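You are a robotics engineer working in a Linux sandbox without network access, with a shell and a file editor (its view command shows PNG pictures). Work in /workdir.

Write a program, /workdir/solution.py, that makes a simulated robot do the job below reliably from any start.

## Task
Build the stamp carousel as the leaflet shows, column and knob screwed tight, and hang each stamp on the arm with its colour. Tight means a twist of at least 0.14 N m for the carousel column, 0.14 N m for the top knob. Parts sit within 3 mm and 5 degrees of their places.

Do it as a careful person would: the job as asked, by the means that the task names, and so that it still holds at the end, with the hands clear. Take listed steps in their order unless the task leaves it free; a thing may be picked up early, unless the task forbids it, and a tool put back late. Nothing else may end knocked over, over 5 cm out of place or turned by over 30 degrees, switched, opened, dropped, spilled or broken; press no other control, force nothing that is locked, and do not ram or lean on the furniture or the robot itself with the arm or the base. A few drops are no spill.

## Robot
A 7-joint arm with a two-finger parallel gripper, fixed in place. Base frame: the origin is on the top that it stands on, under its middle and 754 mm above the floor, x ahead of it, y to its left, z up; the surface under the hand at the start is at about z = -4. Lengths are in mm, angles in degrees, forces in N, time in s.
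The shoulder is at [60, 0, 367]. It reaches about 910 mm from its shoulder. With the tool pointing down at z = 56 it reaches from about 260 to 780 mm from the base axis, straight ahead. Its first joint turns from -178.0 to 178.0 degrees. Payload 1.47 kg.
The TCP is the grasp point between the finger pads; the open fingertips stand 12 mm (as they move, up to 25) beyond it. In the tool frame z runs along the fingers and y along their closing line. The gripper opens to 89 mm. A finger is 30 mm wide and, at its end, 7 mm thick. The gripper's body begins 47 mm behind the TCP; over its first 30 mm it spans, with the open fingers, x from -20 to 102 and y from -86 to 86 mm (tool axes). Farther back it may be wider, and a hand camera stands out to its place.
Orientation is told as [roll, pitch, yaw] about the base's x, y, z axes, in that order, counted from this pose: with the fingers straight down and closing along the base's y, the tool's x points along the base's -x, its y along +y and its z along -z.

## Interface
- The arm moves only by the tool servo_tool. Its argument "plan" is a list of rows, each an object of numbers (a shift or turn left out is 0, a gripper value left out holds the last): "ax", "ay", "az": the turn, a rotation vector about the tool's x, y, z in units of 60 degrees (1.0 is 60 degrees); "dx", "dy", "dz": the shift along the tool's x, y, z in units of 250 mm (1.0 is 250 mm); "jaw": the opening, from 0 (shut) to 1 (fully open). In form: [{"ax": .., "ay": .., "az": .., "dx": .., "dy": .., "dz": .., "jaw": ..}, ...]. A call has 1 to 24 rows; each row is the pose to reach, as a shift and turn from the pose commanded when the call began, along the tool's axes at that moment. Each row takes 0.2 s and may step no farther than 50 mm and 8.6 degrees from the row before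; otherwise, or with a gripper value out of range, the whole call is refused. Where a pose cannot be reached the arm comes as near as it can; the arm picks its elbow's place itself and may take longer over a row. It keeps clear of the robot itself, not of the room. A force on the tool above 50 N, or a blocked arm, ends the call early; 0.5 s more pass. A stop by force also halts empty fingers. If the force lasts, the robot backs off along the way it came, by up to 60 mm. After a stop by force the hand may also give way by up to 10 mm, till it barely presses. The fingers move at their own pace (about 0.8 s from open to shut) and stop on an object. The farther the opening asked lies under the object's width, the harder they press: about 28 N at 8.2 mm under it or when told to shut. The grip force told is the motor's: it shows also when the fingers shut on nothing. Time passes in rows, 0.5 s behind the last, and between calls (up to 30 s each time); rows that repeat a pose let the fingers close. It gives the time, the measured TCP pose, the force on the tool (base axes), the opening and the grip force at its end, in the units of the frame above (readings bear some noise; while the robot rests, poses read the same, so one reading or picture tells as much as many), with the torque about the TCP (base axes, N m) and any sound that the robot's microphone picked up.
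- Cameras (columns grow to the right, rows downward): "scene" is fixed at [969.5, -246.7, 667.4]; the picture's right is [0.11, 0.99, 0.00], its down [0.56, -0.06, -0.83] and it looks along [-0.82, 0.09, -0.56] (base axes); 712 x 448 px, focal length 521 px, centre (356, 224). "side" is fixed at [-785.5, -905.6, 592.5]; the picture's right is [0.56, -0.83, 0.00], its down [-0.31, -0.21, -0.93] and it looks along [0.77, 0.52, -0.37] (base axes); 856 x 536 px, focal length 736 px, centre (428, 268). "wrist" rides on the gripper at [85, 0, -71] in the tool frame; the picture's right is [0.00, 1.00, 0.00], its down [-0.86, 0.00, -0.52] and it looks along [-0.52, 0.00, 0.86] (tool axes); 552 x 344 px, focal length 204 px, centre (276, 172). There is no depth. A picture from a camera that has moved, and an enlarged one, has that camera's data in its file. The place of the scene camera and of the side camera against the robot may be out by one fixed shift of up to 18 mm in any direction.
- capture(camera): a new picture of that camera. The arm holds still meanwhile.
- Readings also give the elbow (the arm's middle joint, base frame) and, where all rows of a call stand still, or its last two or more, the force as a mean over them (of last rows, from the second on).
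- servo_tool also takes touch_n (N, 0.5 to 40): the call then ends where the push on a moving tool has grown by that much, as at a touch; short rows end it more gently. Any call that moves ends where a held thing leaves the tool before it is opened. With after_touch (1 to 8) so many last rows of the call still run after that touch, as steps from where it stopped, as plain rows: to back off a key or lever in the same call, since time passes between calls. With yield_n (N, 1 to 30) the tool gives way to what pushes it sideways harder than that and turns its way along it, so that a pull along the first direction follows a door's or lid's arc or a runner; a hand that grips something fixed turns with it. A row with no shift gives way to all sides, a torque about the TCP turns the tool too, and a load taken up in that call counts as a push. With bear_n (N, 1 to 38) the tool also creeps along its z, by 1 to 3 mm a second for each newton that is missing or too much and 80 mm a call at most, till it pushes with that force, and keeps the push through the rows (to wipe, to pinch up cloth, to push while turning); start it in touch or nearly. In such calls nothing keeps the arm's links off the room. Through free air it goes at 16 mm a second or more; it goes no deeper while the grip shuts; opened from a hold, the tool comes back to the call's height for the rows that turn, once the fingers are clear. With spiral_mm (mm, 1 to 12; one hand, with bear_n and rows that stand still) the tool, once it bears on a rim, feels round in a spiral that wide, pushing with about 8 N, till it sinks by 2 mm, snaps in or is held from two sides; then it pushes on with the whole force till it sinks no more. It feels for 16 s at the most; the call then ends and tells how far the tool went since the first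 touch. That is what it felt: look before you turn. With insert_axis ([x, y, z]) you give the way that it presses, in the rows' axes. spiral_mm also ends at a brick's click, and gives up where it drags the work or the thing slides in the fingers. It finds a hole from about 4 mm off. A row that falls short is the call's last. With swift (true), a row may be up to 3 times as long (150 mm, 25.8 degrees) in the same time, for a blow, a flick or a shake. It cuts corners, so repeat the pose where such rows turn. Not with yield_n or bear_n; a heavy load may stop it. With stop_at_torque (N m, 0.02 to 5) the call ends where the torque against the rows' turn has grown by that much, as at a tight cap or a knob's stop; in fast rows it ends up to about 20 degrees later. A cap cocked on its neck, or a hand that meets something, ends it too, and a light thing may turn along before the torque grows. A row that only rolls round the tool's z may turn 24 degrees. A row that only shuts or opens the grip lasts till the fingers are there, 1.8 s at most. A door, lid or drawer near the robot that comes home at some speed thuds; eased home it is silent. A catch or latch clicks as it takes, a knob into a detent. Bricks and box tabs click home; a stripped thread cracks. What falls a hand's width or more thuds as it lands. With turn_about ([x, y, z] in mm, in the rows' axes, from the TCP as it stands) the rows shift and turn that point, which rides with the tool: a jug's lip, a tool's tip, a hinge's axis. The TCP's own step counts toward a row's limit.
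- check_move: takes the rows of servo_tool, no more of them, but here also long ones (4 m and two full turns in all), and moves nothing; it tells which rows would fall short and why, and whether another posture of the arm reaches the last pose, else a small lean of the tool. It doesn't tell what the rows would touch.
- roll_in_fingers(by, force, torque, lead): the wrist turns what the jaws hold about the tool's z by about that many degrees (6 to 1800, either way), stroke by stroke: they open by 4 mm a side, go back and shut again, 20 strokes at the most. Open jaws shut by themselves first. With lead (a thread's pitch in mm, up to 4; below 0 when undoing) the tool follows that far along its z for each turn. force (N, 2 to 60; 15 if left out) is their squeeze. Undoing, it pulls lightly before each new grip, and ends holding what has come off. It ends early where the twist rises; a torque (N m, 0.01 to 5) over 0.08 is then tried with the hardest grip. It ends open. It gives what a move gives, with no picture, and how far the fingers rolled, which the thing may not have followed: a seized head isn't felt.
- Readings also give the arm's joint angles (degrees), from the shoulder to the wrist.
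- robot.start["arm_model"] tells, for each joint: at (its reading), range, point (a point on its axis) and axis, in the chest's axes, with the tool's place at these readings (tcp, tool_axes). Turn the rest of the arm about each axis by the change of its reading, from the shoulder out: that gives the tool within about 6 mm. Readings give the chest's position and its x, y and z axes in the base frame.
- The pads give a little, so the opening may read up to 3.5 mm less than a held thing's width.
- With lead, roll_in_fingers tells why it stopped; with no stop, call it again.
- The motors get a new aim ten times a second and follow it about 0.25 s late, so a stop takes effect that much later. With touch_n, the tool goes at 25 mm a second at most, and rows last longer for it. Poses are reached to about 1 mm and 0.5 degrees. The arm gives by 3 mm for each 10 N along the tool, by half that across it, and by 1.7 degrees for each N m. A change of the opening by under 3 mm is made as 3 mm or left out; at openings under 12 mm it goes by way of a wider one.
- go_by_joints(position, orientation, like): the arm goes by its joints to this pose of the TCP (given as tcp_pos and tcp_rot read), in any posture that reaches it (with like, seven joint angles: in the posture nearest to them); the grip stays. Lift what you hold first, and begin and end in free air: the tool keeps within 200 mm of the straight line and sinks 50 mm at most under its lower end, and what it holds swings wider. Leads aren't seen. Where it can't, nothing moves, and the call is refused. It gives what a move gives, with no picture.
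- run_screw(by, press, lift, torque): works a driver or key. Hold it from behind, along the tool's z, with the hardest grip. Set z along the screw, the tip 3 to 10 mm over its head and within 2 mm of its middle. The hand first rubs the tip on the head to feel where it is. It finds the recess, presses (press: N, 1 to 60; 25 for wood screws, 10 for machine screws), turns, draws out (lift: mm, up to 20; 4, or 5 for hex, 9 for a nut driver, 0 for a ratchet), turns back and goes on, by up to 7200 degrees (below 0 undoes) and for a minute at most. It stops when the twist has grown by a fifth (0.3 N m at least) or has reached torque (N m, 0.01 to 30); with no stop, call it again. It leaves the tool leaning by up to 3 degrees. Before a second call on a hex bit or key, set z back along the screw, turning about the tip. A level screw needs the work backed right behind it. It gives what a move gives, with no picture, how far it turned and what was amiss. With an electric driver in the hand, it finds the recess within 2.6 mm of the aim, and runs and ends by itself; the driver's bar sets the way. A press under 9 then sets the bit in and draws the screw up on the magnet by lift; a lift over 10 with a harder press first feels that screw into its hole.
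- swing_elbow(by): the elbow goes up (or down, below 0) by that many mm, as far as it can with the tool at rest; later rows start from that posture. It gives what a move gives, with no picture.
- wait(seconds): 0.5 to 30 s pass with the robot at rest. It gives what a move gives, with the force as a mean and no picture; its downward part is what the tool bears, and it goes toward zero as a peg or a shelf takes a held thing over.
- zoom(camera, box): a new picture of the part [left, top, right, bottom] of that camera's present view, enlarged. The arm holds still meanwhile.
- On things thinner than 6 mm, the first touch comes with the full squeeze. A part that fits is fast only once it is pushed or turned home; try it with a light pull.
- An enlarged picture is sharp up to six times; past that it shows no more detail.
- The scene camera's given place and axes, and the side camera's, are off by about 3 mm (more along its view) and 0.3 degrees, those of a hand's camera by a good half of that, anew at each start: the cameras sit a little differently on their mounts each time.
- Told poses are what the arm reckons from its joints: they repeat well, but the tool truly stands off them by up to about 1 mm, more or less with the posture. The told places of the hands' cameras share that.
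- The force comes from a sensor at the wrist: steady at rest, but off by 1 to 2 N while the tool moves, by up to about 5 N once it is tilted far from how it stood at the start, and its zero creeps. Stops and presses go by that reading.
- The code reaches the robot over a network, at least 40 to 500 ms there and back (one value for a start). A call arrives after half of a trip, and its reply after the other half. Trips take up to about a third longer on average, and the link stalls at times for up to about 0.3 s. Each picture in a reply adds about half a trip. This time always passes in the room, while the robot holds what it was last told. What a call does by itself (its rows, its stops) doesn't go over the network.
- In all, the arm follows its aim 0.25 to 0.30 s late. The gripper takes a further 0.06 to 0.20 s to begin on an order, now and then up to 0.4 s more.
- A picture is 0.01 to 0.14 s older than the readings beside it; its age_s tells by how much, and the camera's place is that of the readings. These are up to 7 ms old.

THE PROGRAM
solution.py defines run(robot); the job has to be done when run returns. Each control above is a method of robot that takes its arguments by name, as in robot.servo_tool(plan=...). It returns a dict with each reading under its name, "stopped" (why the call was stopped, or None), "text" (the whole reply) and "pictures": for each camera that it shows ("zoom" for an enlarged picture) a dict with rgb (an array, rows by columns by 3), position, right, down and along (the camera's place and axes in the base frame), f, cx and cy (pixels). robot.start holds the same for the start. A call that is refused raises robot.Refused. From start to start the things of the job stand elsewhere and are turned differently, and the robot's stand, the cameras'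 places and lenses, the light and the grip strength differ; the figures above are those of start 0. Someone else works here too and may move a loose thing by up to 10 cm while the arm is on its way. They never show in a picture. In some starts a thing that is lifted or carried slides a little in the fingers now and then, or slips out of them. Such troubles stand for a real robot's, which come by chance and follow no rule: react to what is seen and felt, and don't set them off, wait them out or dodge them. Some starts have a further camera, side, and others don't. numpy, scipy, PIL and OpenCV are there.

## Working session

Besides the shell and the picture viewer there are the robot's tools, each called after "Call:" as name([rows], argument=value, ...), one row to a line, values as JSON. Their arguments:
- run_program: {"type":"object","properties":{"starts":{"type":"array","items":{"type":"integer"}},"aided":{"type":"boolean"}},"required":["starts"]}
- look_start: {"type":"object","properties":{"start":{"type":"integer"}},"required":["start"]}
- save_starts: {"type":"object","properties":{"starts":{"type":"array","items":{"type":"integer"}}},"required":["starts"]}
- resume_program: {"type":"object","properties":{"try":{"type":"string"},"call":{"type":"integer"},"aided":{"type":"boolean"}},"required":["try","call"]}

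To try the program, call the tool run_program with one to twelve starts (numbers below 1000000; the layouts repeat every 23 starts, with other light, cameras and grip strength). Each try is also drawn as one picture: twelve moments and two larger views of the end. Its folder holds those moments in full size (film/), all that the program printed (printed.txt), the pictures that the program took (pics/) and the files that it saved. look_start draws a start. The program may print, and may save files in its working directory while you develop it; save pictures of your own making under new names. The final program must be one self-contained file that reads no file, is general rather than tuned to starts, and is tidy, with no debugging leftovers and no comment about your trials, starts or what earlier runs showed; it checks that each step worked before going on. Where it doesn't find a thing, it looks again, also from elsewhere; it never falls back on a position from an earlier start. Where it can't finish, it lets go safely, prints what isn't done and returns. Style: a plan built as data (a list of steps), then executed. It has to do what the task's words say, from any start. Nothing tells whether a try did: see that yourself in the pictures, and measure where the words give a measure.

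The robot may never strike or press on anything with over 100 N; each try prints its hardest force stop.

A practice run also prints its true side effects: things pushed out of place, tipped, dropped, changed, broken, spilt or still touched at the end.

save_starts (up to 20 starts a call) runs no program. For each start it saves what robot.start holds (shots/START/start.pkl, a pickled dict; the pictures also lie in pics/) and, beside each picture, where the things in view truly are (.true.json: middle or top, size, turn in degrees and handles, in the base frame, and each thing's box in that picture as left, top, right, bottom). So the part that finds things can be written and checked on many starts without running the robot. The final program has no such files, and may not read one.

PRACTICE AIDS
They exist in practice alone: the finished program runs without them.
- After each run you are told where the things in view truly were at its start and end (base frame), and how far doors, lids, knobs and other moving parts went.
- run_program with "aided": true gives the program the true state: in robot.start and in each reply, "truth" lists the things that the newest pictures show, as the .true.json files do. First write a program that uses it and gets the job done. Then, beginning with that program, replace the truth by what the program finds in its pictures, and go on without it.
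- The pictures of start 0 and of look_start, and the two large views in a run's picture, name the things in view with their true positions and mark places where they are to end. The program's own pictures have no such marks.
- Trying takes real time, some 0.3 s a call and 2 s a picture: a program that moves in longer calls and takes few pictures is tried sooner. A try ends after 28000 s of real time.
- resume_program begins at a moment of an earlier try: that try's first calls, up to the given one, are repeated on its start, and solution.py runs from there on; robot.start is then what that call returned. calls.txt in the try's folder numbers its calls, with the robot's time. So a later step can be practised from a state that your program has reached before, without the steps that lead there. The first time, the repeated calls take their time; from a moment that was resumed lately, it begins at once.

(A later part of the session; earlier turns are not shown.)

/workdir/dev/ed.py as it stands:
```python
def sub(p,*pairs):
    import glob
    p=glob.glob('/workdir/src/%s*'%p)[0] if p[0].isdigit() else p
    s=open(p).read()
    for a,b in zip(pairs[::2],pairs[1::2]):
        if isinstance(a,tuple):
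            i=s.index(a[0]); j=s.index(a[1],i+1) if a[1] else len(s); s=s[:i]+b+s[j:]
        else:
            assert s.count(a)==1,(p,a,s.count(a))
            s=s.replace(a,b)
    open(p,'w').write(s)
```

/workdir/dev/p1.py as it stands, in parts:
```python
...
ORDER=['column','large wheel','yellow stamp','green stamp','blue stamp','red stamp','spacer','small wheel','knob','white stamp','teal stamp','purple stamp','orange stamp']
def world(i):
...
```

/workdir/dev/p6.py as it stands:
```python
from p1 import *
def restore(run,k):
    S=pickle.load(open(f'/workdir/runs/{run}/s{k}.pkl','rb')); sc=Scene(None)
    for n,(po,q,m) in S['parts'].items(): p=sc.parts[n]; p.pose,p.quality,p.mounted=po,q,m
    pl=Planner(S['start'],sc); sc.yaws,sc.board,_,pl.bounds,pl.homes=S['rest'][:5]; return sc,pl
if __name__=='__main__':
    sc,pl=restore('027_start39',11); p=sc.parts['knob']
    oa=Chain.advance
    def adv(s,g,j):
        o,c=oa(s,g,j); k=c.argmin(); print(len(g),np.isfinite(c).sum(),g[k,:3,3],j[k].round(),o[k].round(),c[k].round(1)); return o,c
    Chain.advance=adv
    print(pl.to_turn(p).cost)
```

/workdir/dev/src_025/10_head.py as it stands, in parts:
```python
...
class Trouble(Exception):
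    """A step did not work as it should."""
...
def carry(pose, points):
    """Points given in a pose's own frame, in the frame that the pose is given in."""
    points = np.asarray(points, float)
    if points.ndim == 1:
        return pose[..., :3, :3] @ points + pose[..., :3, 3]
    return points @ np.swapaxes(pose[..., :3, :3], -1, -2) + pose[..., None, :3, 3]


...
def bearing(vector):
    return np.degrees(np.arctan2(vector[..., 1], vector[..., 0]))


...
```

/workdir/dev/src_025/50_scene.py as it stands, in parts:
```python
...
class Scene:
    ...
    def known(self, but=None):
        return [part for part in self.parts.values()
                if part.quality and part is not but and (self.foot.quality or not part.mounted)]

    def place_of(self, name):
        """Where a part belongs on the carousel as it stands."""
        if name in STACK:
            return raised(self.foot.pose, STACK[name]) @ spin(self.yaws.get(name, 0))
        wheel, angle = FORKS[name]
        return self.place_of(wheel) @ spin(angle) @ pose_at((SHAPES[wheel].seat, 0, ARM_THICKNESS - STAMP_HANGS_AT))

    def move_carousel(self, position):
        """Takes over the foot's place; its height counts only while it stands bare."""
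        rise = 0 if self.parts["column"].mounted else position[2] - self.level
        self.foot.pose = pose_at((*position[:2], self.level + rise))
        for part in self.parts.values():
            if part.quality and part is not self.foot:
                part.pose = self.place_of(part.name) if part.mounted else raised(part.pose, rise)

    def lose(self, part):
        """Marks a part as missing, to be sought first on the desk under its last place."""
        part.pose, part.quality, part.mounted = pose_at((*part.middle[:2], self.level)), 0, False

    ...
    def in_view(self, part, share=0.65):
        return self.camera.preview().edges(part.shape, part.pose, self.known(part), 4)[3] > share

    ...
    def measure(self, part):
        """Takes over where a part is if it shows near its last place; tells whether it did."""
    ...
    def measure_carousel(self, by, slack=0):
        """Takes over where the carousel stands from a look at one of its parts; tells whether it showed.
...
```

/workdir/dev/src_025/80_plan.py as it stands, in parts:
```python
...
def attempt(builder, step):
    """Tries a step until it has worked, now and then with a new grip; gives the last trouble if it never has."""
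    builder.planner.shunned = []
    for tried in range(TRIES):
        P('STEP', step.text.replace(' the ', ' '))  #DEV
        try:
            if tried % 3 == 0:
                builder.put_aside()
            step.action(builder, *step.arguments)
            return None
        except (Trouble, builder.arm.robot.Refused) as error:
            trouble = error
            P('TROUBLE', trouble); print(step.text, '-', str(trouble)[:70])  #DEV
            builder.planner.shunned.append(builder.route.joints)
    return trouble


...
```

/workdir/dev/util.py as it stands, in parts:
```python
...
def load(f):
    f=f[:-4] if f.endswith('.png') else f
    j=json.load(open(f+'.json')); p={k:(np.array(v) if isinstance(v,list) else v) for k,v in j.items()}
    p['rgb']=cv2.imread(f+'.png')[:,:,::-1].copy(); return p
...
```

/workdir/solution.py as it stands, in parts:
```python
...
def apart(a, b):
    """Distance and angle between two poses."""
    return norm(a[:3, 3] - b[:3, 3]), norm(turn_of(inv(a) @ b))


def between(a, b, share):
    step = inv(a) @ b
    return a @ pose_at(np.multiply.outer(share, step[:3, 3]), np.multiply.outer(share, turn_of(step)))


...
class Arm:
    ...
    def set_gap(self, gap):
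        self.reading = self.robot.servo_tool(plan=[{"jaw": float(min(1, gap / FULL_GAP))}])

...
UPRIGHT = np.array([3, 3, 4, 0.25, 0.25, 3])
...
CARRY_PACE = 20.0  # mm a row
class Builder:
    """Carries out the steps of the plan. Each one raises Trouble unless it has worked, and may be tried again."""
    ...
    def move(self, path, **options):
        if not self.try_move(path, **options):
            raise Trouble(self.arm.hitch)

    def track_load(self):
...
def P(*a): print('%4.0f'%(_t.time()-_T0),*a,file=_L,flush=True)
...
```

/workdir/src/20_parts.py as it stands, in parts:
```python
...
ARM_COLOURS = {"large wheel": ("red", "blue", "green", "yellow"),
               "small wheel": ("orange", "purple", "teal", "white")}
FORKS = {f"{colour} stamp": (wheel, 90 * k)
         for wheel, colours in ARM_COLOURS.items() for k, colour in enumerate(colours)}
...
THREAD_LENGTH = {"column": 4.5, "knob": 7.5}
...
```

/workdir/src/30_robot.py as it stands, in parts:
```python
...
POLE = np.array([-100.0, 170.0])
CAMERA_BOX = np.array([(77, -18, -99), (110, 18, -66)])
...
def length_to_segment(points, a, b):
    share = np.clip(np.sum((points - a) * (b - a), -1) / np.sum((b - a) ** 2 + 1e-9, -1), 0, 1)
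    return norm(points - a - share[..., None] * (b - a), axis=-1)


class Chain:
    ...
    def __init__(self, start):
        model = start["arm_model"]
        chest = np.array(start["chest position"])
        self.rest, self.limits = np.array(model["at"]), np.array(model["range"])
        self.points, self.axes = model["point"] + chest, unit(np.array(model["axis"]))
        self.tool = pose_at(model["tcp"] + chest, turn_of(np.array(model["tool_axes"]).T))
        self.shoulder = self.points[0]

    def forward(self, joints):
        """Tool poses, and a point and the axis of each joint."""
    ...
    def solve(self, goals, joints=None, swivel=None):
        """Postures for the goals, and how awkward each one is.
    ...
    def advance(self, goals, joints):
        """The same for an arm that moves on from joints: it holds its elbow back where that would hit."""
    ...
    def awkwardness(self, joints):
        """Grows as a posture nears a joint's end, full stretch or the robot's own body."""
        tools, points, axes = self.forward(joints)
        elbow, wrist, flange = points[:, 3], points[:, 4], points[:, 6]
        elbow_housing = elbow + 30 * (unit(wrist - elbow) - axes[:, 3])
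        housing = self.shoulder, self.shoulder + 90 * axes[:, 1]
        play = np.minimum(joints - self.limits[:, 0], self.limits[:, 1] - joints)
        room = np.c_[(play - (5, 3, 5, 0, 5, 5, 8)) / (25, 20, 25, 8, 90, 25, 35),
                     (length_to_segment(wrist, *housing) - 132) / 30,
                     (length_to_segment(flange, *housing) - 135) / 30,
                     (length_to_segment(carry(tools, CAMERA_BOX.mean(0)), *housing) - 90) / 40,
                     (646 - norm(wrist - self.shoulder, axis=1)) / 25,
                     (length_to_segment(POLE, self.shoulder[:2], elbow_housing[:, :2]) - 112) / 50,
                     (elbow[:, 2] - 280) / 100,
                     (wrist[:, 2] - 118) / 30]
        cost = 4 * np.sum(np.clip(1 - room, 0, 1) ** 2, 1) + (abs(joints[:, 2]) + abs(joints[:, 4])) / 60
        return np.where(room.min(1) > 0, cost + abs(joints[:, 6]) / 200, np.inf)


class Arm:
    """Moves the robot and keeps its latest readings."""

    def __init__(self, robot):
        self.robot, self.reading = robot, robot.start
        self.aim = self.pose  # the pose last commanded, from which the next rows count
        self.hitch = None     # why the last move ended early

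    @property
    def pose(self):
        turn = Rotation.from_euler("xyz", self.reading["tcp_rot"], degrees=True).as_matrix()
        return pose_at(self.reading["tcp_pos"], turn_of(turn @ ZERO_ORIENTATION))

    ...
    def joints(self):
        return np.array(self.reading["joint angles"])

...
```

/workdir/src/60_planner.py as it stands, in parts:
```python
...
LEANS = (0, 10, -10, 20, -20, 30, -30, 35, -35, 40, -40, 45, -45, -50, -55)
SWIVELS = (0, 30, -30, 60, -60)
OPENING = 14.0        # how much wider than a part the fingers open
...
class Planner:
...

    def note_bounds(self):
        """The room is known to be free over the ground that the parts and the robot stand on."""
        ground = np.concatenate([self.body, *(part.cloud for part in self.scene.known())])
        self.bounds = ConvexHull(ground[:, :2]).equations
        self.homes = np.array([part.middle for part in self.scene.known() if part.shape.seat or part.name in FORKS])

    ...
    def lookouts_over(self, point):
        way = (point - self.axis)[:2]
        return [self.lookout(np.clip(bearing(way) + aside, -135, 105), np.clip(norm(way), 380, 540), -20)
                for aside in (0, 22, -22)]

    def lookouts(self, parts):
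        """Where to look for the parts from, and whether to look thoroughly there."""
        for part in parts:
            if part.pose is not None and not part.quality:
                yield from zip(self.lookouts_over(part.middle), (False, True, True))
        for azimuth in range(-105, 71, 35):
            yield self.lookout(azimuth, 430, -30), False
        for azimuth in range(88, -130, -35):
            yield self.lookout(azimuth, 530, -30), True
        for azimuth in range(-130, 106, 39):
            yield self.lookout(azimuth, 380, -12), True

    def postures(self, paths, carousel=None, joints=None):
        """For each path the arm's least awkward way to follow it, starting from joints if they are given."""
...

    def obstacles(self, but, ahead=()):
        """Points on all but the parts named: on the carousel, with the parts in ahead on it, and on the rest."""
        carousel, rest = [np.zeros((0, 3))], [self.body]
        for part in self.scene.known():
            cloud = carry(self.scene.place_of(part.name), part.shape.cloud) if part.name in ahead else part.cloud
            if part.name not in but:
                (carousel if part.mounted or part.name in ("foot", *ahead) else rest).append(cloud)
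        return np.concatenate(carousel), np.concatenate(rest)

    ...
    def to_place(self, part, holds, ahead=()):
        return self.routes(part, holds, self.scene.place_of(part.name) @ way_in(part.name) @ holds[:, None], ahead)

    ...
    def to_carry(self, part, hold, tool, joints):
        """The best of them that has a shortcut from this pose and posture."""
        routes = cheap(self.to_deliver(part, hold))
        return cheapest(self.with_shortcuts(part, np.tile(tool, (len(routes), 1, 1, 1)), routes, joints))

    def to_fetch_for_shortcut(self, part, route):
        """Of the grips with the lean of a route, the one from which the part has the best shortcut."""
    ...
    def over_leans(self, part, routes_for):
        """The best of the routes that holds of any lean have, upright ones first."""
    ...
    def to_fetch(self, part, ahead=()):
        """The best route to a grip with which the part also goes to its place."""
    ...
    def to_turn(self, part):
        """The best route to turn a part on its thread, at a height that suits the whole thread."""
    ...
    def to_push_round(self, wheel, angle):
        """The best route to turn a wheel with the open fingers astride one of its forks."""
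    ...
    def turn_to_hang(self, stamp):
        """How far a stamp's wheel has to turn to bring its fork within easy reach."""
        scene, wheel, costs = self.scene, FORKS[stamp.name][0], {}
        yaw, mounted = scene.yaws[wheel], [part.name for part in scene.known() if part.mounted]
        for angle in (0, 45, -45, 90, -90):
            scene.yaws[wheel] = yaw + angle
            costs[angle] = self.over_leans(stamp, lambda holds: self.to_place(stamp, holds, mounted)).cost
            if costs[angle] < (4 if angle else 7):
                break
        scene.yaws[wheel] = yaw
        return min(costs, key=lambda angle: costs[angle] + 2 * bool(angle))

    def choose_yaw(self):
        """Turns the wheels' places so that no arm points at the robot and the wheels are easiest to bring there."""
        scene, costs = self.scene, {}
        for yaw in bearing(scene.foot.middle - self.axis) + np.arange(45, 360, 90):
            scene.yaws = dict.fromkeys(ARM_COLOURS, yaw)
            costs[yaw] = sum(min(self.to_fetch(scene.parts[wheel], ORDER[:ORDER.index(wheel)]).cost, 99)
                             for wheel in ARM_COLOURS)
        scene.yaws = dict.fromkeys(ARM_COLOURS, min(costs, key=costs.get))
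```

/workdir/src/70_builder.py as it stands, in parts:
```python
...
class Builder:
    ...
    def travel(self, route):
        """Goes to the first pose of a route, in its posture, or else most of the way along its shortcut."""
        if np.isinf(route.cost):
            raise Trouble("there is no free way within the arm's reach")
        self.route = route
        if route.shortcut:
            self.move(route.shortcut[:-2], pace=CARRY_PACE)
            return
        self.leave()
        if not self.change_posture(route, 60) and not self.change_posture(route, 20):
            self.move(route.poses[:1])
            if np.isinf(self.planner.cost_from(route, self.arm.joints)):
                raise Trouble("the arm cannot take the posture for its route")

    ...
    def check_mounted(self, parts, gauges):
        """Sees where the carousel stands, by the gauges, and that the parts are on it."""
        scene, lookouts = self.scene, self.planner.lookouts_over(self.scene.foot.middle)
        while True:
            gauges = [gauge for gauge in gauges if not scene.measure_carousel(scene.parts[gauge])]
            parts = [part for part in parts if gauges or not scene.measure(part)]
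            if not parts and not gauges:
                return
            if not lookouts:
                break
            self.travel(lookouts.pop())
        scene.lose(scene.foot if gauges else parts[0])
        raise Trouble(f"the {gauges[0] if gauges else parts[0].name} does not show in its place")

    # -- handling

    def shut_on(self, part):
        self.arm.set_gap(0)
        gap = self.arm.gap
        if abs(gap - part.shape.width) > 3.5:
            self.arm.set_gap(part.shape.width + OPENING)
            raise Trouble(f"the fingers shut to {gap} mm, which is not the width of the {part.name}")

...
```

```bash
cd /workdir/dev && cat > e.py <<'E'
from ed import sub
sub('30','''        self.shoulder = self.points[0]
''','''        self.shoulder = self.points[0]
        self.daring = 0  # how far postures may cut into the margins that are kept round the robot's body
''',
('        room = np.c_[(play','class Arm:'),'''        slack = np.c_[(play - (5, 3, 5, 0, 5, 5, 8)) / (25, 20, 25, 8, 90, 25, 35),
                      (646 - norm(wrist - self.shoulder, axis=1)) / 25]
        room = np.c_[(length_to_segment(wrist, *housing) - 132) / 30,
                     (length_to_segment(flange, *housing) - 135) / 30,
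                     (length_to_segment(carry(tools, CAMERA_BOX.mean(0)), *housing) - 90) / 40,
                     (length_to_segment(POLE, self.shoulder[:2], elbow_housing[:, :2]) - 112) / 50,
                     (elbow[:, 2] - 280) / 100,
                     (wrist[:, 2] - 118) / 30]
        twist = (abs(joints[:, 2]) + abs(joints[:, 4])) / 60 + abs(joints[:, 6]) / 200
        cost = 4 * np.sum(np.maximum(1 - np.c_[slack, room], 0) ** 2, 1) + twist
        return np.where((slack.min(1) > 0) & (room.min(1) > -self.daring), cost, np.inf)


''')
sub('60','SWIVELS = (0, 30, -30, 60, -60)','SWIVELS = (0, 22, -22, 42, -42, 60, -60)',
('        return [self.lookout(np.clip(bearing(way)','    def lookouts('),'''        routes = [self.lookout(np.clip(bearing(way) + aside, -135, 105), np.clip(norm(way), 380, 540), -20)
                  for aside in (0, 22, -22, 45, -45)]
        return [route for route in routes if np.isfinite(route.cost)]

''',
'''    def note_bounds(''','''    def start_afresh(self):
        self.shunned, self.chain.daring = [], 0

    def note_bounds(''',
('        scene, wheel, costs = self.scene, FORKS','    def choose_yaw'),'''        scene, wheel, costs = self.scene, self.scene.parts[FORKS[stamp.name][0]], {}
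        yaw, mounted = scene.yaws[wheel.name], [part.name for part in scene.known() if part.mounted]
        for angle in (0, 45, -45, -90, 90):
            toll = 1 + self.to_push_round(wheel, angle).cost / 4 if angle else 0
            scene.yaws[wheel.name] = yaw + angle
            costs[angle] = toll + self.over_leans(stamp, lambda holds: self.to_place(stamp, holds, mounted)).cost
            scene.yaws[wheel.name] = yaw
            if costs[angle] < 7:
                break
        return min(costs, key=costs.get)

''')
sub('70','''        if np.isinf(route.cost):
            raise Trouble("there''','''        if np.isinf(route.cost):
            self.planner.chain.daring += 0.15
            raise Trouble("there''',
'self.planner.cost_from(route, self.arm.joints)','self.planner.cost_from(self.arm.joints, route)',
('        """Sees where the carousel stands, by the gauges','    # -- handling'),'''        """Sees where the carousel stands, by the gauges, and that the parts are on it, as far as any view shows them."""
        scene, exposed = self.scene, []
        for lookout in [None, *self.planner.lookouts_over(scene.foot.middle)[::-1]]:
            if lookout:
                self.travel(lookout)
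            gauges = [gauge for gauge in gauges if not scene.measure_carousel(scene.parts[gauge])]
            parts = [part for part in parts if gauges or not scene.measure(part)]
            exposed = [part for part in parts if part in exposed or scene.in_view(part, 0.35)]
            if not parts and not gauges:
                break
        if gauges or exposed:
            scene.lose(scene.foot if gauges else exposed[0])
            raise Trouble(f"the {gauges[0] if gauges else exposed[0].name} does not show in its place")

''')
sub('60','''    def obstacles(''','''    def cost_from(self, joints, route):
        """How awkward a route is from another posture than its own."""
        return self.postures(route.poses[None], self.obstacles(())[0], joints)[0].cost

    def obstacles(''')
sub('80','    builder.planner.shunned = []\n','    builder.planner.start_afresh()\n')
E
python e.py; cat > p5.py <<'E'
from p1 import *
for i in map(int,sys.argv[1:]):
    sc,pl=world(i); t0=time.time(); d=sc.foot.middle-pl.axis
    if all(sc.parts[w].quality for w in ARM_COLOURS): pl.choose_yaw()
    else: sc.yaws=dict.fromkeys(ARM_COLOURS,bearing(d)+45)
    row=[]
    for n in ORDER:
        p=sc.parts[n]
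        if p.quality:
            if n in FORKS and (a:=pl.turn_to_hang(p)):
                w=FORKS[n][0]; row.append('<%d:%.0f>'%(a,pl.to_push_round(sc.parts[w],a).cost)); sc.yaws[w]+=a
                if w=='large wheel': sc.yaws['small wheel']+=a
                sc.move_carousel(sc.foot.pose[:3,3])
            r=pl.to_fetch(p)
            if r.cost<99:
                r2=pl.to_fetch_for_shortcut(p,r)
                j=r2.joints[None].copy()
                for g in r2.poses[1:-2]: j,_=pl.chain.advance(g[None],j)
                c=pl.to_carry(p,r2.hold,r2.poses[-3],j[0])
                if r.cost>7 or c.cost>12: row.append('%s %.0f/%.0f'%(n[:3],r.cost,c.cost))
            else: row.append(n[:3]+' XX')
        p.quality=1; p.mounted=True; p.pose=sc.place_of(n)
        if n in THREAD_LENGTH: row.append('T%.0f'%pl.to_turn(p).cost)
    row.append('L%.0f'%pl.to_push_round(sc.parts['small wheel'],8).cost)
    print(i,'r%.0f'%(norm(d[:2])),' '.join(row),'%.0fs'%(time.time()-t0),flush=True)
E
(OMP_NUM_THREADS=1 python p5.py 16 0 1 2 3 4 5 6 7 8 9 11 > a.txt 2>&1 &  OMP_NUM_THREADS=1 python p5.py 10 12 13 14 15 17 18 19 20 21 22 > b.txt 2>&1; wait); cat a.txt b.txt
```

```text
Still running in the background as job /tmp/bash_jobs.1000/73e92274aa76 (pid 7938).
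```

```bash
cat /tmp/bash_jobs.1000/73e92274aa76/stdout /tmp/bash_jobs.1000/73e92274aa76/stderr
```

```text
16 r205 T5 lar 6/inf <45:2> <-45:2> Tinf L1 79s
0 r230 T2 T6 L1 58s
1 r260 T2 blu 6/13 T5 L1 60s
2 r231 T1 lar 22/7 kno 19/7 T4 L0 69s
3 r257 T2 T5 L1 62s
4 r338 T1 red 8/5 T4 L0 62s
5 r386 T0 T4 L0 57s
6 r265 T1 T4 L0 57s
7 r250 T2 <45:1> blu 8/8 T4 L0 68s
8 r292 T1 lar 19/4 T4 L0 52s
9 r423 T1 gre 7/9 blu 3/inf kno 7/3 T4 L0 59s
11 r248 T2 lar 7/4 kno XX T5 L1 64s
10 r182 T6 lar 15/3 <45:1> <-45:1> T5 L1 91s
12 r229 T2 lar 6/inf T6 L1 73s
13 r308 T1 lar 7/3 T4 L0 48s
14 r231 T2 kno XX T4 L1 58s
15 r281 T1 lar 18/3 T4 L0 55s
17 r277 T2 gre 5/12 kno 7/5 T5 L1 63s
18 r218 T2 <45:1> <-45:1> kno 14/4 T5 L0 84s
19 r299 T1 T4 L0 51s
20 r252 T1 T4 L0 59s
21 r262 T2 kno 8/6 T5 L1 65s
22 r201 T5 red 5/inf T4 L0 69s
```

```bash
cd /workdir/dev && cat > p7.py <<'E'
from p6 import *
sc,pl=restore('027_start39',11); p=sc.parts['knob']
for d in (0,.15,.3,.45):
    pl.chain.daring=d; r=pl.to_turn(p); print(d,r.cost,r.joints)
r=pl.to_turn(p)
for sw in (-30,-42,-50,-55,-60,-70):
    j,c=pl.chain.solve(r.poses[:1],swivel=np.array([sw])); o=[j[0].round().astype(int).tolist(),c.round(1)]
    for g in r.poses[1:]: j,c=pl.chain.advance(g[None],j); o.append('%d/%d:%.1f'%(j[0,0],j[0,2],c[0]))
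    print(*o)
E
python p7.py; sed -n '/STEP tighten knob/,$p' ../runs/024_start39/log.txt | grep -E "TROUBLE|STOP|TWIST" | head -8 | cut -c1-200
```

```text
0 inf None
0.15 9.49345291684578 [  26.73  -29.54  -50.9   132.19  -24.14   69.27 -146.19]
0.3 9.254073156531732 [  26.73  -29.54  -50.9   132.19  -24.14   69.27 -146.19]
0.45 9.254073156531732 [  26.73  -29.54  -50.9   132.19  -24.14   69.27 -146.19]
[-1, -20, -28, 133, -10, 65, -158] [3.7] -9/-17:2.7 -10/-18:2.9 -12/-22:2.6 -18/-15:1.2 -24/-9:2.2 -29/-2:4.9 -33/1:9.2 -35/4:inf -37/6:inf -37/4:inf -39/6:0.2
[11, -23, -39, 133, -15, 66, -154] [3.2] -2/-23:2.3 -2/-24:2.5 -5/-30:2.2 -11/-23:1.4 -17/-17:1.1 -22/-10:1.6 -28/-3:4.0 -34/2:8.2 -36/5:inf -36/3:inf -38/5:0.2
[19, -26, -45, 133, -19, 67, -151] [2.9] 2/-26:2.1 1/-28:2.3 -1/-34:2.1 -6/-28:1.5 -12/-22:1.2 -18/-15:0.9 -24/-8:2.0 -30/-2:4.8 -33/1:9.1 -33/1:8.3 -34/2:0.1
[23, -27, -48, 132, -22, 68, -148] [2.8] 5/-28:2.1 4/-29:2.3 1/-36:2.0 -4/-31:1.6 -10/-24:1.3 -16/-18:0.9 -21/-11:1.2 -27/-4:3.3 -33/1:7.2 -33/1:8.5 -34/2:0.1
[27, -30, -51, 132, -24, 69, -146] [2.6] 7/-29:2.0 6/-31:2.3 3/-38:2.0 -2/-33:1.6 -7/-27:1.3 -13/-20:1.0 -19/-14:0.9 -25/-7:2.2 -31/0:5.4 -31/0:6.2 -30/-1:0.1
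[33, -34, -55, 132, -29, 72, -142] [2.4] 11/-32:2.0 10/-34:2.3 7/-42:2.1 1/-37:1.8 -3/-31:1.4 -9/-25:1.1 -15/-18:0.8 -21/-12:1.0 -27/-5:3.0 -26/-4:3.2 -24/-7:0.2
1136   #421 servo t 780.3 [233.2, -110.7, 231.0] F [0.2, -0.2, 0.6] Tz -0.01 gap 27.6 [9, -68, -43, 171, -41, 75, -103] {'stop_at_torque': 0.07} STOP stopped in row 5: the torque grew by the amount as
1168 TWIST [0.   0.03 0.04 0.04]
1175 TROUBLE the knob takes a twist of only 0.04 N m
1296   #481 servo t 893.9 [233.6, -110.7, 230.5] F [1.0, 0.9, -0.2] Tz -0.07 gap 28.1 [4, -65, -40, 172, -38, 71, -40] {'stop_at_torque': 0.07} STOP stopped in row 8: the torque grew by the amount ask
1319 TWIST [0.   0.19 0.21]
```

```bash
cd /workdir/dev && cat > e.py <<'E'
from ed import sub
sub('60','SWIVELS = (0, 22, -22, 42, -42, 60, -60)','SWIVELS = (0, 25, -25, 50, -50, 75, -75)')
sub('50','ANY_WAY if any(tilts) else UPRIGHT, others)','ANY_WAY if any(tilts) or thorough else UPRIGHT, others)')
E
python e.py; cat > inject.py <<'E'

_otravel=Builder.travel
def _travel(b,route):
    if 'drops' not in _S:
        _S['rng']=rng=np.random.default_rng(int(b.scene.camera.first['rgb'].sum()))
        _S['drops']=[*rng.choice(list(FORKS),1),*rng.choice(['large wheel','small wheel','knob','spacer'],1)]
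    if route.shortcut and b.load.name in _S['drops']:
        _S['drops'].remove(b.load.name); k=_S['rng'].integers(1,5)
        b.route=route; b.move(route.shortcut[:k],pace=CARRY_PACE)
        d,a=apart(b.arm.aim,route.shortcut[k+1]); n=int(max(d/20,a/8))+1
        rows=b.arm.rows(inv(b.arm.aim)@between(b.arm.aim,route.shortcut[k+1],np.arange(1,n+1)/n))
        for r in rows: r['jaw']=(b.load.shape.width+7)/89
        P('INJECT',b.load.name,b.load.middle); print('INJECT',b.load.name)
        b.arm.reading=b.arm.robot.servo_tool(plan=rows[:24]); b.arm.aim=b.arm.pose
        b.arm.set_gap(0); b.track_load()
    return _otravel(b,route)
Builder.travel=_travel
E
cd ..; ./mk; cat dev/inject.py >> solution.py
```

```text
(no output)
```

Call:
run_program(starts=[39,33,46,48,53,57,58,64], aided=true)

```text
start 39: the program ran to its end; ended at 386 s after 232 calls; force stops 0; side effects: none; picture: runs/028_start39/film.png
truly, at the start (base frame, mm): carousel foot middle [234.0, -108.0, 6.0], turned -74.0 degrees; spacer tube middle [264.0, 269.0, 40.0], turned -88.0 degrees; round stamp middle [42.0, -236.0, 25.0], turned 29.0 degrees; round stamp middle [390.0, -456.0, 25.0], turned -122.0 degrees; round stamp middle [9.0, -374.0, 25.0], turned -114.0 degrees; round stamp middle [281.0, -506.0, 25.0], turned 157.0 degrees; large wheel middle [252.0, 113.0, 3.0], turned -65.0 degrees; round stamp middle [142.0, -307.0, 25.0], turned 74.0 degrees; round stamp middle [399.0, -80.0, 25.0], turned 5.0 degrees; round stamp middle [287.0, -370.0, 25.0], turned 0.0 degrees; round stamp middle [227.0, -296.0, 25.0], turned -103.0 degrees; small wheel middle [341.0, -270.0, 3.0], turned -3.0 degrees; carousel column middle [204.0, 267.0, 104.0], turned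 -88.0 degrees; top knob middle [237.0, 324.0, 2.0], turned 83.0 degrees; neighbouring cable flap middle [581.0, -309.0, 31.0], turned to 96.6 degrees (shut 0.0, open 105.0)
truly, at the end (base frame, mm): carousel foot middle [234.0, -109.0, 6.0], turned -75.0 degrees; spacer tube middle [264.0, 269.0, 40.0], turned -88.0 degrees; round stamp middle [42.0, -236.0, 25.0], turned 29.0 degrees; round stamp middle [390.0, -456.0, 25.0], turned -122.0 degrees; round stamp middle [99.0, -162.0, 7.0], turned -146.0 degrees; round stamp middle [296.0, -94.0, 75.0], turned 88.0 degrees; large wheel middle [234.0, -108.0, 98.0], turned 104.0 degrees; round stamp middle [142.0, -355.0, 3.0], turned -2.0 degrees; round stamp middle [399.0, -80.0, 25.0], turned 5.0 degrees; round stamp middle [287.0, -370.0, 25.0], turned 0.0 degrees; round stamp middle [227.0, -296.0, 25.0], turned -103.0 degrees; small wheel middle [341.0, -270.0, 3.0], turned -3.0 degrees; carousel column middle [234.0, -109.0, 112.0], turned 55.0 degrees; top knob middle [237.0, 324.0, 2.0], turned 83.0 degrees
truly, parts that move: neighbouring cable flap turns from 0 (shut) to 105 (open) degrees: 96.6 at the start, 96.6 to 96.6 on the way, 96.6 at the end
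INJECT green stamp
hang the green stamp - the green stamp slipped out of the fingers
hang the green stamp - there is no free way within the arm's reach
hang the green stamp - there is no free way within the arm's reach
hang the green stamp - there is no free way within the arm's reach
hang the green stamp - there is no free way within the arm's reach
hang the green stamp - there is no free way within the arm's reach
hang the green stamp - there is no free way within the arm's reach
hang the green stamp - there is no free way within the arm's reach
hang the green stamp - there is no free way within the arm's reach
Stopped: there is no free way within the arm's reach.
Not done: hang the green stamp; hang the blue stamp; hang the red stamp; slide on the spacer; slide on the small wheel; screw on the knob; tighten the knob; hang the white stamp; hang the teal stamp; hang the purple stamp; hang the orange stamp; inspect the carousel

start 33: the program ran to its end; ended at 2741 s after 1991 calls; force stops 0; side effects: none; picture: runs/028_start33/film.png
truly, at the start (base frame, mm): carousel foot middle [240.0, -23.0, 5.0], turned -78.0 degrees; spacer tube middle [214.0, 340.0, 39.0], turned -83.0 degrees; round stamp middle [61.0, -216.0, 25.0], turned -122.0 degrees; round stamp middle [170.0, -244.0, 25.0], turned -71.0 degrees; round stamp middle [248.0, -265.0, 25.0], turned -111.0 degrees; round stamp middle [408.0, -475.0, 25.0], turned -144.0 degrees; large wheel middle [221.0, 179.0, 2.0], turned -62.0 degrees; round stamp middle [174.0, -145.0, 25.0], turned 133.0 degrees; round stamp middle [283.0, -389.0, 25.0], turned -66.0 degrees; round stamp middle [134.0, -331.0, 25.0], turned 42.0 degrees; round stamp middle [385.0, -305.0, 25.0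], turned -114.0 degrees; small wheel middle [373.0, -193.0, 2.0], turned -62.0 degrees; carousel column middle [154.0, 333.0, 103.0], turned -83.0 degrees; top knob middle [318.0, 435.0, 2.0], turned -109.0 degrees; neighbouring cable flap middle [580.0, -231.0, 30.0], turned to 100.0 degrees (shut 0.0, open 105.0)
truly, at the end (base frame, mm): 
truly, parts that move: neighbouring cable flap turns from 0 (shut) to 105 (open) degrees: 100 at the start, 100 to 100 on the way, 100 at the end
INJECT green stamp
hang the green stamp - the green stamp slipped out of the fingers
INJECT small wheel
slide on the small wheel - the small wheel slipped out of the fingers
slide on the small wheel - not found: small wheel
slide on the small wheel - not found: small wheel
slide on the small wheel - not found: small wheel
slide on the small wheel - not found: small wheel
slide on the small wheel - not found: small wheel
slide on the small wheel - not found: small wheel
slide on the small wheel - not found: small wheel
slide on the small wheel - not found: small wheel
Stopped: not found: small wheel.
Not done: slide on the small wheel; screw on the knob; tighten the knob; hang the white stamp; hang the teal stamp; hang the purple stamp; hang the orange stamp; inspect the carousel

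start 46: the program ran to its end; ended at 1125 s after 759 calls; force stops 0; side effects: none; picture: runs/028_start46/film.png
truly, at the start (base frame, mm): carousel foot middle [224.0, -161.0, 10.0], turned -98.0 degrees; spacer tube middle [260.0, 200.0, 44.0], turned -95.0 degrees; round stamp middle [124.0, -357.0, 30.0], turned -137.0 degrees; round stamp middle [133.0, -474.0, 30.0], turned 133.0 degrees; round stamp middle [238.0, -593.0, 30.0], turned 47.0 degrees; round stamp middle [283.0, -504.0, 30.0], turned -113.0 degrees; large wheel middle [262.0, 36.0, 7.0], turned -75.0 degrees; round stamp middle [33.0, -534.0, 30.0], turned -173.0 degrees; round stamp middle [361.0, -194.0, 30.0], turned 158.0 degrees; round stamp middle [170.0, -625.0, 30.0], turned 112.0 degrees; round stamp middle [340.0, -238.0, 30.0], turned -110.0 degrees; small wheel middle [315.0, -386.0, 7.0], turned -90.0 degrees; carousel column middle [200.0, 206.0, 109.0], turned -95.0 degrees; top knob middle [304.0, 281.0, 7.0], turned -103.0 degrees; leaflet middle [501.0, 59.0, 129.0], turned -101.0 degrees; neighbouring cable flap middle [486.0, -438.0, 36.0], turned to 89.4 degrees (shut 0.0, open 105.0)
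truly, at the end (base frame, mm): carousel foot middle [221.0, -161.0, 10.0], turned -109.0 degrees; spacer tube middle [260.0, 200.0, 44.0], turned -95.0 degrees; round stamp middle [124.0, -357.0, 30.0], turned -137.0 degrees; round stamp middle [477.0, -425.0, -50.0], turned -129.0 degrees; round stamp middle [157.0, -158.0, 81.0], turned 166.0 degrees; round stamp middle [220.0, -224.0, 81.0], turned -4.0 degrees; large wheel middle [221.0, -161.0, 103.0], turned -2.0 degrees; round stamp middle [33.0, -534.0, 30.0], turned -173.0 degrees; round stamp middle [361.0, -194.0, 30.0], turned 158.0 degrees; round stamp middle [170.0, -625.0, 30.0], turned 112.0 degrees; round stamp middle [340.0, -238.0, 30.0], turned -110.0 degrees; small wheel middle [315.0, -386.0, 7.0], turned -90.0 degrees; carousel column middle [221.0, -161.0, 117.0], turned -8.0 degrees; top knob middle [304.0, 281.0, 7.0], turned -103.0 degrees
truly, parts that move: neighbouring cable flap turns from 0 (shut) to 105 (open) degrees: 89.4 at the start, 89.4 to 89.4 on the way, 89.4 at the end
INJECT blue stamp
hang the blue stamp - the blue stamp slipped out of the fingers
hang the blue stamp - the blue stamp cannot go to its place as it was held
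hang the blue stamp - the blue stamp cannot go to its place as it was held
hang the blue stamp - the blue stamp slipped out of the fingers
hang the blue stamp - not found: blue stamp
hang the blue stamp - not found: blue stamp
hang the blue stamp - not found: blue stamp
hang the blue stamp - not found: blue stamp
hang the blue stamp - not found: blue stamp
Stopped: not found: blue stamp.
Not done: hang the blue stamp; hang the red stamp; slide on the spacer; slide on the small wheel; screw on the knob; tighten the knob; hang the white stamp; hang the teal stamp; hang the purple stamp; hang the orange stamp; inspect the carousel

start 48: the program ran to its end; ended at 1631 s after 927 calls; force stops 2, the hardest at 50 N; side effects: car knob is still touched; picture: runs/028_start48/film.png
truly, at the start (base frame, mm): carousel foot middle [269.0, -98.0, 12.0], turned -85.0 degrees; spacer tube middle [168.0, 275.0, 46.0], turned -83.0 degrees; round stamp middle [210.0, -593.0, 31.0], turned 99.0 degrees; round stamp middle [169.0, -210.0, 31.0], turned -121.0 degrees; round stamp middle [82.0, -272.0, 31.0], turned -162.0 degrees; round stamp middle [267.0, -599.0, 31.0], turned -163.0 degrees; large wheel middle [216.0, 121.0, 9.0], turned -73.0 degrees; round stamp middle [237.0, -340.0, 31.0], turned -100.0 degrees; round stamp middle [386.0, -164.0, 31.0], turned -99.0 degrees; round stamp middle [309.0, -417.0, 31.0], turned 173.0 degrees; round stamp middle [319.0, -477.0, 31.0], turned 119.0 degrees; small wheel middle [351.0, -279.0, 9.0], turned -179.0 degrees; carousel column middle [108.0, 267.0, 110.0], turned -83.0 degrees; top knob middle [57.0, 285.0, 8.0], turned -37.0 degrees; neighbouring cable flap middle [583.0, -308.0, 37.0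], turned to 90.8 degrees (shut 0.0, open 105.0)
truly, at the end (base frame, mm): carousel foot middle [270.0, -100.0, 12.0], turned -84.0 degrees; spacer tube middle [270.0, -101.0, 151.0], turned 108.0 degrees; round stamp middle [289.0, -162.0, 84.0], turned 15.0 degrees; round stamp middle [331.0, -81.0, 84.0], turned 172.0 degrees; round stamp middle [250.0, -39.0, 84.0], turned -46.0 degrees; round stamp middle [208.0, -120.0, 84.0], turned -35.0 degrees; large wheel middle [270.0, -101.0, 104.0], turned -72.0 degrees; round stamp middle [237.0, -340.0, 31.0], turned -100.0 degrees; round stamp middle [386.0, -164.0, 31.0], turned -99.0 degrees; round stamp middle [309.0, -417.0, 31.0], turned 173.0 degrees; round stamp middle [319.0, -477.0, 31.0], turned 119.0 degrees; small wheel middle [270.0, -100.0, 198.0], turned -73.0 degrees; carousel column middle [270.0, -100.0, 118.0], turned -61.0 degrees; top knob middle [104.0, 199.0, 110.0], turned -26.0 degrees; leaflet middle [484.0, 164.0, 130.0], turned -84.0 degrees
truly, parts that move: neighbouring cable flap turns from 0 (shut) to 105 (open) degrees: 90.8 at the start, 90.8 to 90.8 on the way, 90.8 at the end
hang the blue stamp - the arm would fall short on its route
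INJECT knob
screw on the knob - the knob slipped out of the fingers
screw on the knob - not found: knob
screw on the knob - not found: knob
screw on the knob - not found: knob
screw on the knob - not found: knob
screw on the knob - not found: knob
screw on the knob - not found: knob
screw on the knob - stopped in row 7: the force on the tool passed its limit at 50 N (the 
screw on the knob - stopped in row 7: the force on the tool passed its limit at 50 N (the 
Stopped: stopped in row 7: the force on the tool passed its limit at 50 N (the readings are from after the stop); the commanded pose is now the measured one.
Not done: screw on the knob; tighten the knob; hang the white stamp; hang the teal stamp; hang the purple stamp; hang the orange stamp; inspect the carousel

start 53: the program ran to its end; ended at 1060 s after 689 calls; force stops 0; side effects: none; picture: runs/028_start53/film.png
truly, at the start (base frame, mm): carousel foot middle [298.0, -76.0, 5.0], turned -82.0 degrees; spacer tube middle [263.0, 301.0, 39.0], turned -79.0 degrees; round stamp middle [269.0, -272.0, 25.0], turned 133.0 degrees; round stamp middle [243.0, -534.0, 25.0], turned 151.0 degrees; round stamp middle [438.0, -493.0, 25.0], turned -152.0 degrees; round stamp middle [324.0, -375.0, 25.0], turned -146.0 degrees; large wheel middle [229.0, 138.0, 2.0], turned -63.0 degrees; round stamp middle [415.0, -369.0, 25.0], turned 151.0 degrees; round stamp middle [181.0, -133.0, 25.0], turned 4.0 degrees; round stamp middle [344.0, -221.0, 25.0], turned 42.0 degrees; round stamp middle [138.0, -269.0, 25.0], turned -146.0 degrees; small wheel middle [470.0, -231.0, 2.0], turned 58.0 degrees; carousel column middle [204.0, 290.0, 103.0], turned -79.0 degrees; top knob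 middle [114.0, 306.0, 2.0], turned 29.0 degrees
truly, at the end (base frame, mm): carousel foot middle [297.0, -79.0, 5.0], turned -84.0 degrees; spacer tube middle [297.0, -79.0, 144.0], turned 139.0 degrees; round stamp middle [324.0, -21.0, 77.0], turned -73.0 degrees; round stamp middle [239.0, -53.0, 77.0], turned 167.0 degrees; round stamp middle [271.0, -138.0, 77.0], turned -98.0 degrees; round stamp middle [356.0, -106.0, 77.0], turned -98.0 degrees; large wheel middle [297.0, -79.0, 97.0], turned 66.0 degrees; round stamp middle [314.0, -43.0, 171.0], turned -120.0 degrees; round stamp middle [261.0, -62.0, 171.0], turned 30.0 degrees; round stamp middle [280.0, -116.0, 171.0], turned -82.0 degrees; round stamp middle [334.0, -96.0, 171.0], turned -143.0 degrees; small wheel middle [297.0, -79.0, 191.0], turned 65.0 degrees; carousel column middle [297.0, -79.0, 111.0], turned 76.0 degrees; top knob middle [297.0, -79.0, 214.0], turned 66.0 degrees
truly, parts that move: neighbouring cable flap turns from 0 (shut) to 105 (open) degrees: 92.1 at the start, 92.1 to 92.1 on the way, 92.1 at the end
hang the blue stamp - the blue stamp is not where it was
INJECT small wheel
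slide on the small wheel - the small wheel slipped out of the fingers
INJECT teal stamp
hang the teal stamp - the teal stamp slipped out of the fingers

start 57: the program ran to its end; ended at 1123 s after 704 calls; force stops 0; side effects: none; picture: runs/028_start57/film.png
truly, at the start (base frame, mm): carousel foot middle [203.0, -202.0, 4.0], turned -99.0 degrees; spacer tube middle [301.0, 171.0, 38.0], turned -95.0 degrees; round stamp middle [337.0, -199.0, 24.0], turned 151.0 degrees; round stamp middle [159.0, -544.0, 24.0], turned 29.0 degrees; round stamp middle [147.0, -349.0, 24.0], turned -52.0 degrees; round stamp middle [134.0, -634.0, 24.0], turned -118.0 degrees; large wheel middle [244.0, -1.0, 1.0], turned 148.0 degrees; round stamp middle [88.0, -558.0, 24.0], turned -151.0 degrees; round stamp middle [217.0, -621.0, 24.0], turned 166.0 degrees; round stamp middle [256.0, -532.0, 24.0], turned -80.0 degrees; round stamp middle [165.0, -409.0, 24.0], turned 82.0 degrees; small wheel middle [304.0, -428.0, 1.0], turned -101.0 degrees; carousel column middle [241.0, 176.0, 102.0], turned -95.0 degrees; top knob middle [288.0, 214.0, 7.0], turned 100.0 degrees; neighbouring cable flap middle [509.0, -494.0, 29.0], turned to 100.0 degrees (shut 0.0, open 105.0)
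truly, at the end (base frame, mm): carousel foot middle [203.0, -205.0, 4.0], turned -104.0 degrees; spacer tube middle [204.0, -205.0, 143.0], turned 135.0 degrees; round stamp middle [264.0, -226.0, 76.0], turned 166.0 degrees; round stamp middle [224.0, -144.0, 76.0], turned 155.0 degrees; round stamp middle [142.0, -185.0, 76.0], turned -102.0 degrees; round stamp middle [183.0, -266.0, 76.0], turned 105.0 degrees; large wheel middle [203.0, -205.0, 96.0], turned -19.0 degrees; round stamp middle [242.0, -218.0, 170.0], turned -179.0 degrees; round stamp middle [217.0, -168.0, 170.0], turned -84.0 degrees; round stamp middle [165.0, -192.0, 170.0], turned 60.0 degrees; round stamp middle [190.0, -243.0, 170.0], turned -151.0 degrees; small wheel middle [204.0, -205.0, 190.0], turned -19.0 degrees; carousel column middle [203.0, -205.0, 110.0], turned 10.0 degrees; top knob middle [203.0, -205.0, 213.0], turned -164.0 degrees
truly, parts that move: neighbouring cable flap turns from 0 (shut) to 105 (open) degrees: 100 at the start, 100 to 100 on the way, 100 at the end
hang the red stamp - the red stamp is not where it was
INJECT spacer
slide on the spacer - the spacer slipped out of the fingers
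slide on the spacer - the spacer is not where it was
slide on the spacer - the arm fell short of its goal
INJECT white stamp
hang the white stamp - the white stamp slipped out of the fingers
hang the white stamp - the white stamp cannot go to its place as it was held

start 58: the program ran to its end; ended at 2809 s after 2031 calls; force stops 0; side effects: none; picture: runs/028_start58/film.png
truly, at the start (base frame, mm): carousel foot middle [224.0, -160.0, 9.0], turned -101.0 degrees; spacer tube middle [247.0, 198.0, 43.0], turned -101.0 degrees; round stamp middle [-36.0, -391.0, 29.0], turned -76.0 degrees; round stamp middle [276.0, -479.0, 29.0], turned 45.0 degrees; round stamp middle [119.0, -525.0, 29.0], turned 166.0 degrees; round stamp middle [27.0, -383.0, 29.0], turned 157.0 degrees; large wheel middle [240.0, 36.0, 6.0], turned -77.0 degrees; round stamp middle [253.0, -553.0, 29.0], turned 28.0 degrees; round stamp middle [-142.0, -411.0, 29.0], turned 157.0 degrees; round stamp middle [140.0, -477.0, 29.0], turned -149.0 degrees; round stamp middle [15.0, -223.0, 29.0], turned 95.0 degrees; small wheel middle [231.0, -340.0, 6.0], turned -103.0 degrees; carousel column middle [188.0, 209.0, 108.0], turned -101.0 degrees; top knob middle [258.0, 253.0, 6.0], turned -3.0 degrees; neighbouring cable flap middle [466.0, -452.0, 34.0], turned to 103.2 degrees (shut 0.0, open 105.0)
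truly, at the end (base frame, mm): carousel foot middle [224.0, -160.0, 9.0], turned -100.0 degrees; spacer tube middle [224.0, -160.0, 148.0], turned -5.0 degrees; round stamp middle [223.0, -94.0, 81.0], turned 103.0 degrees; round stamp middle [160.0, -161.0, 81.0], turned 87.0 degrees; round stamp middle [225.0, -223.0, 81.0], turned 65.0 degrees; round stamp middle [288.0, -160.0, 81.0], turned -51.0 degrees; large wheel middle [224.0, -160.0, 101.0], turned 91.0 degrees; round stamp middle [253.0, -553.0, 29.0], turned 28.0 degrees; round stamp middle [-142.0, -411.0, 29.0], turned 157.0 degrees; round stamp middle [140.0, -477.0, 29.0], turned -149.0 degrees; round stamp middle [15.0, -223.0, 29.0], turned 95.0 degrees; small wheel middle [244.0, -341.0, 6.0], turned -119.0 degrees; carousel column middle [224.0, -160.0, 116.0], turned 57.0 degrees; top knob middle [258.0, 253.0, 6.0], turned -3.0 degrees
truly, parts that move: neighbouring cable flap turns from 0 (shut) to 105 (open) degrees: 103.2 at the start, 103.2 to 103.2 on the way, 103.2 at the end
INJECT yellow stamp
hang the yellow stamp - the yellow stamp slipped out of the fingers
hang the yellow stamp - the yellow stamp cannot go to its place as it was held
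slide on the spacer - the spacer sticks on the column
INJECT small wheel
slide on the small wheel - the small wheel slipped out of the fingers
slide on the small wheel - not found: small wheel
slide on the small wheel - not found: small wheel
slide on the small wheel - not found: small wheel
slide on the small wheel - not found: small wheel
slide on the small wheel - not found: small wheel
slide on the small wheel - not found: small wheel
slide on the small wheel - not found: small wheel
slide on the small wheel - not found: small wheel
Stopped: not found: small wheel.
Not done: slide on the small wheel; screw on the knob; tighten the knob; hang the white stamp; hang the teal stamp; hang the purple stamp; hang the orange stamp; inspect the carousel

start 64: the program ran to its end; ended at 1412 s after 1221 calls; force stops 0; side effects: car knob on the floor; picture: runs/028_start64/film.png
truly, at the start (base frame, mm): carousel foot middle [261.0, -84.0, 14.0], turned -86.0 degrees; spacer tube middle [202.0, 292.0, 48.0], turned -86.0 degrees; round stamp middle [78.0, -401.0, 33.0], turned 97.0 degrees; round stamp middle [195.0, -234.0, 33.0], turned -86.0 degrees; round stamp middle [134.0, -297.0, 33.0], turned -23.0 degrees; round stamp middle [417.0, -353.0, 33.0], turned -177.0 degrees; large wheel middle [229.0, 135.0, 11.0], turned -55.0 degrees; round stamp middle [278.0, -263.0, 33.0], turned -90.0 degrees; round stamp middle [219.0, -302.0, 33.0], turned 28.0 degrees; round stamp middle [320.0, -477.0, 33.0], turned -66.0 degrees; round stamp middle [137.0, -459.0, 33.0], turned 107.0 degrees; small wheel middle [403.0, -242.0, 11.0], turned -20.0 degrees; carousel column middle [142.0, 287.0, 112.0], turned -86.0 degrees; top knob middle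 [218.0, 341.0, 10.0], turned -151.0 degrees; leaflet middle [455.0, 206.0, 132.0], turned -80.0 degrees
truly, at the end (base frame, mm): carousel foot middle [261.0, -86.0, 14.0], turned -93.0 degrees; spacer tube middle [261.0, -86.0, 153.0], turned 170.0 degrees; round stamp middle [320.0, -63.0, 86.0], turned 24.0 degrees; round stamp middle [237.0, -26.0, 86.0], turned 7.0 degrees; round stamp middle [201.0, -110.0, 86.0], turned -39.0 degrees; round stamp middle [284.0, -146.0, 86.0], turned -35.0 degrees; large wheel middle [261.0, -86.0, 106.0], turned 21.0 degrees; round stamp middle [278.0, -263.0, 33.0], turned -90.0 degrees; round stamp middle [219.0, -302.0, 33.0], turned 28.0 degrees; round stamp middle [320.0, -477.0, 33.0], turned -66.0 degrees; round stamp middle [137.0, -459.0, 33.0], turned 107.0 degrees; small wheel middle [261.0, -86.0, 200.0], turned 21.0 degrees; carousel column middle [261.0, -86.0, 120.0], turned 64.0 degrees; top knob middle [726.0, 649.0, -736.0], turned -130.0 degrees
truly, parts that move: neighbouring cable flap turns from 0 (shut) to 105 (open) degrees: 97.7 at the start, 97.7 to 97.7 on the way, 97.7 at the end
slide on the large wheel - the large wheel is not where it was
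slide on the large wheel - the large wheel cannot go to its place as it was held
slide on the large wheel - the large wheel cannot go to its place as it was held
slide on the large wheel - the large wheel cannot go to its place as it was held
slide on the large wheel - the large wheel cannot go to its place as it was held
slide on the large wheel - the large wheel cannot go to its place as it was held
INJECT knob
screw on the knob - the knob slipped out of the fingers
screw on the knob - not found: knob
screw on the knob - not found: knob
screw on the knob - not found: knob
screw on the knob - not found: knob
screw on the knob - not found: knob
screw on the knob - not found: knob
screw on the knob - not found: knob
screw on the knob - not found: knob
Stopped: not found: knob.
Not done: screw on the knob; tighten the knob; hang the white stamp; hang the teal stamp; hang the purple stamp; hang the orange stamp; inspect the carousel
```

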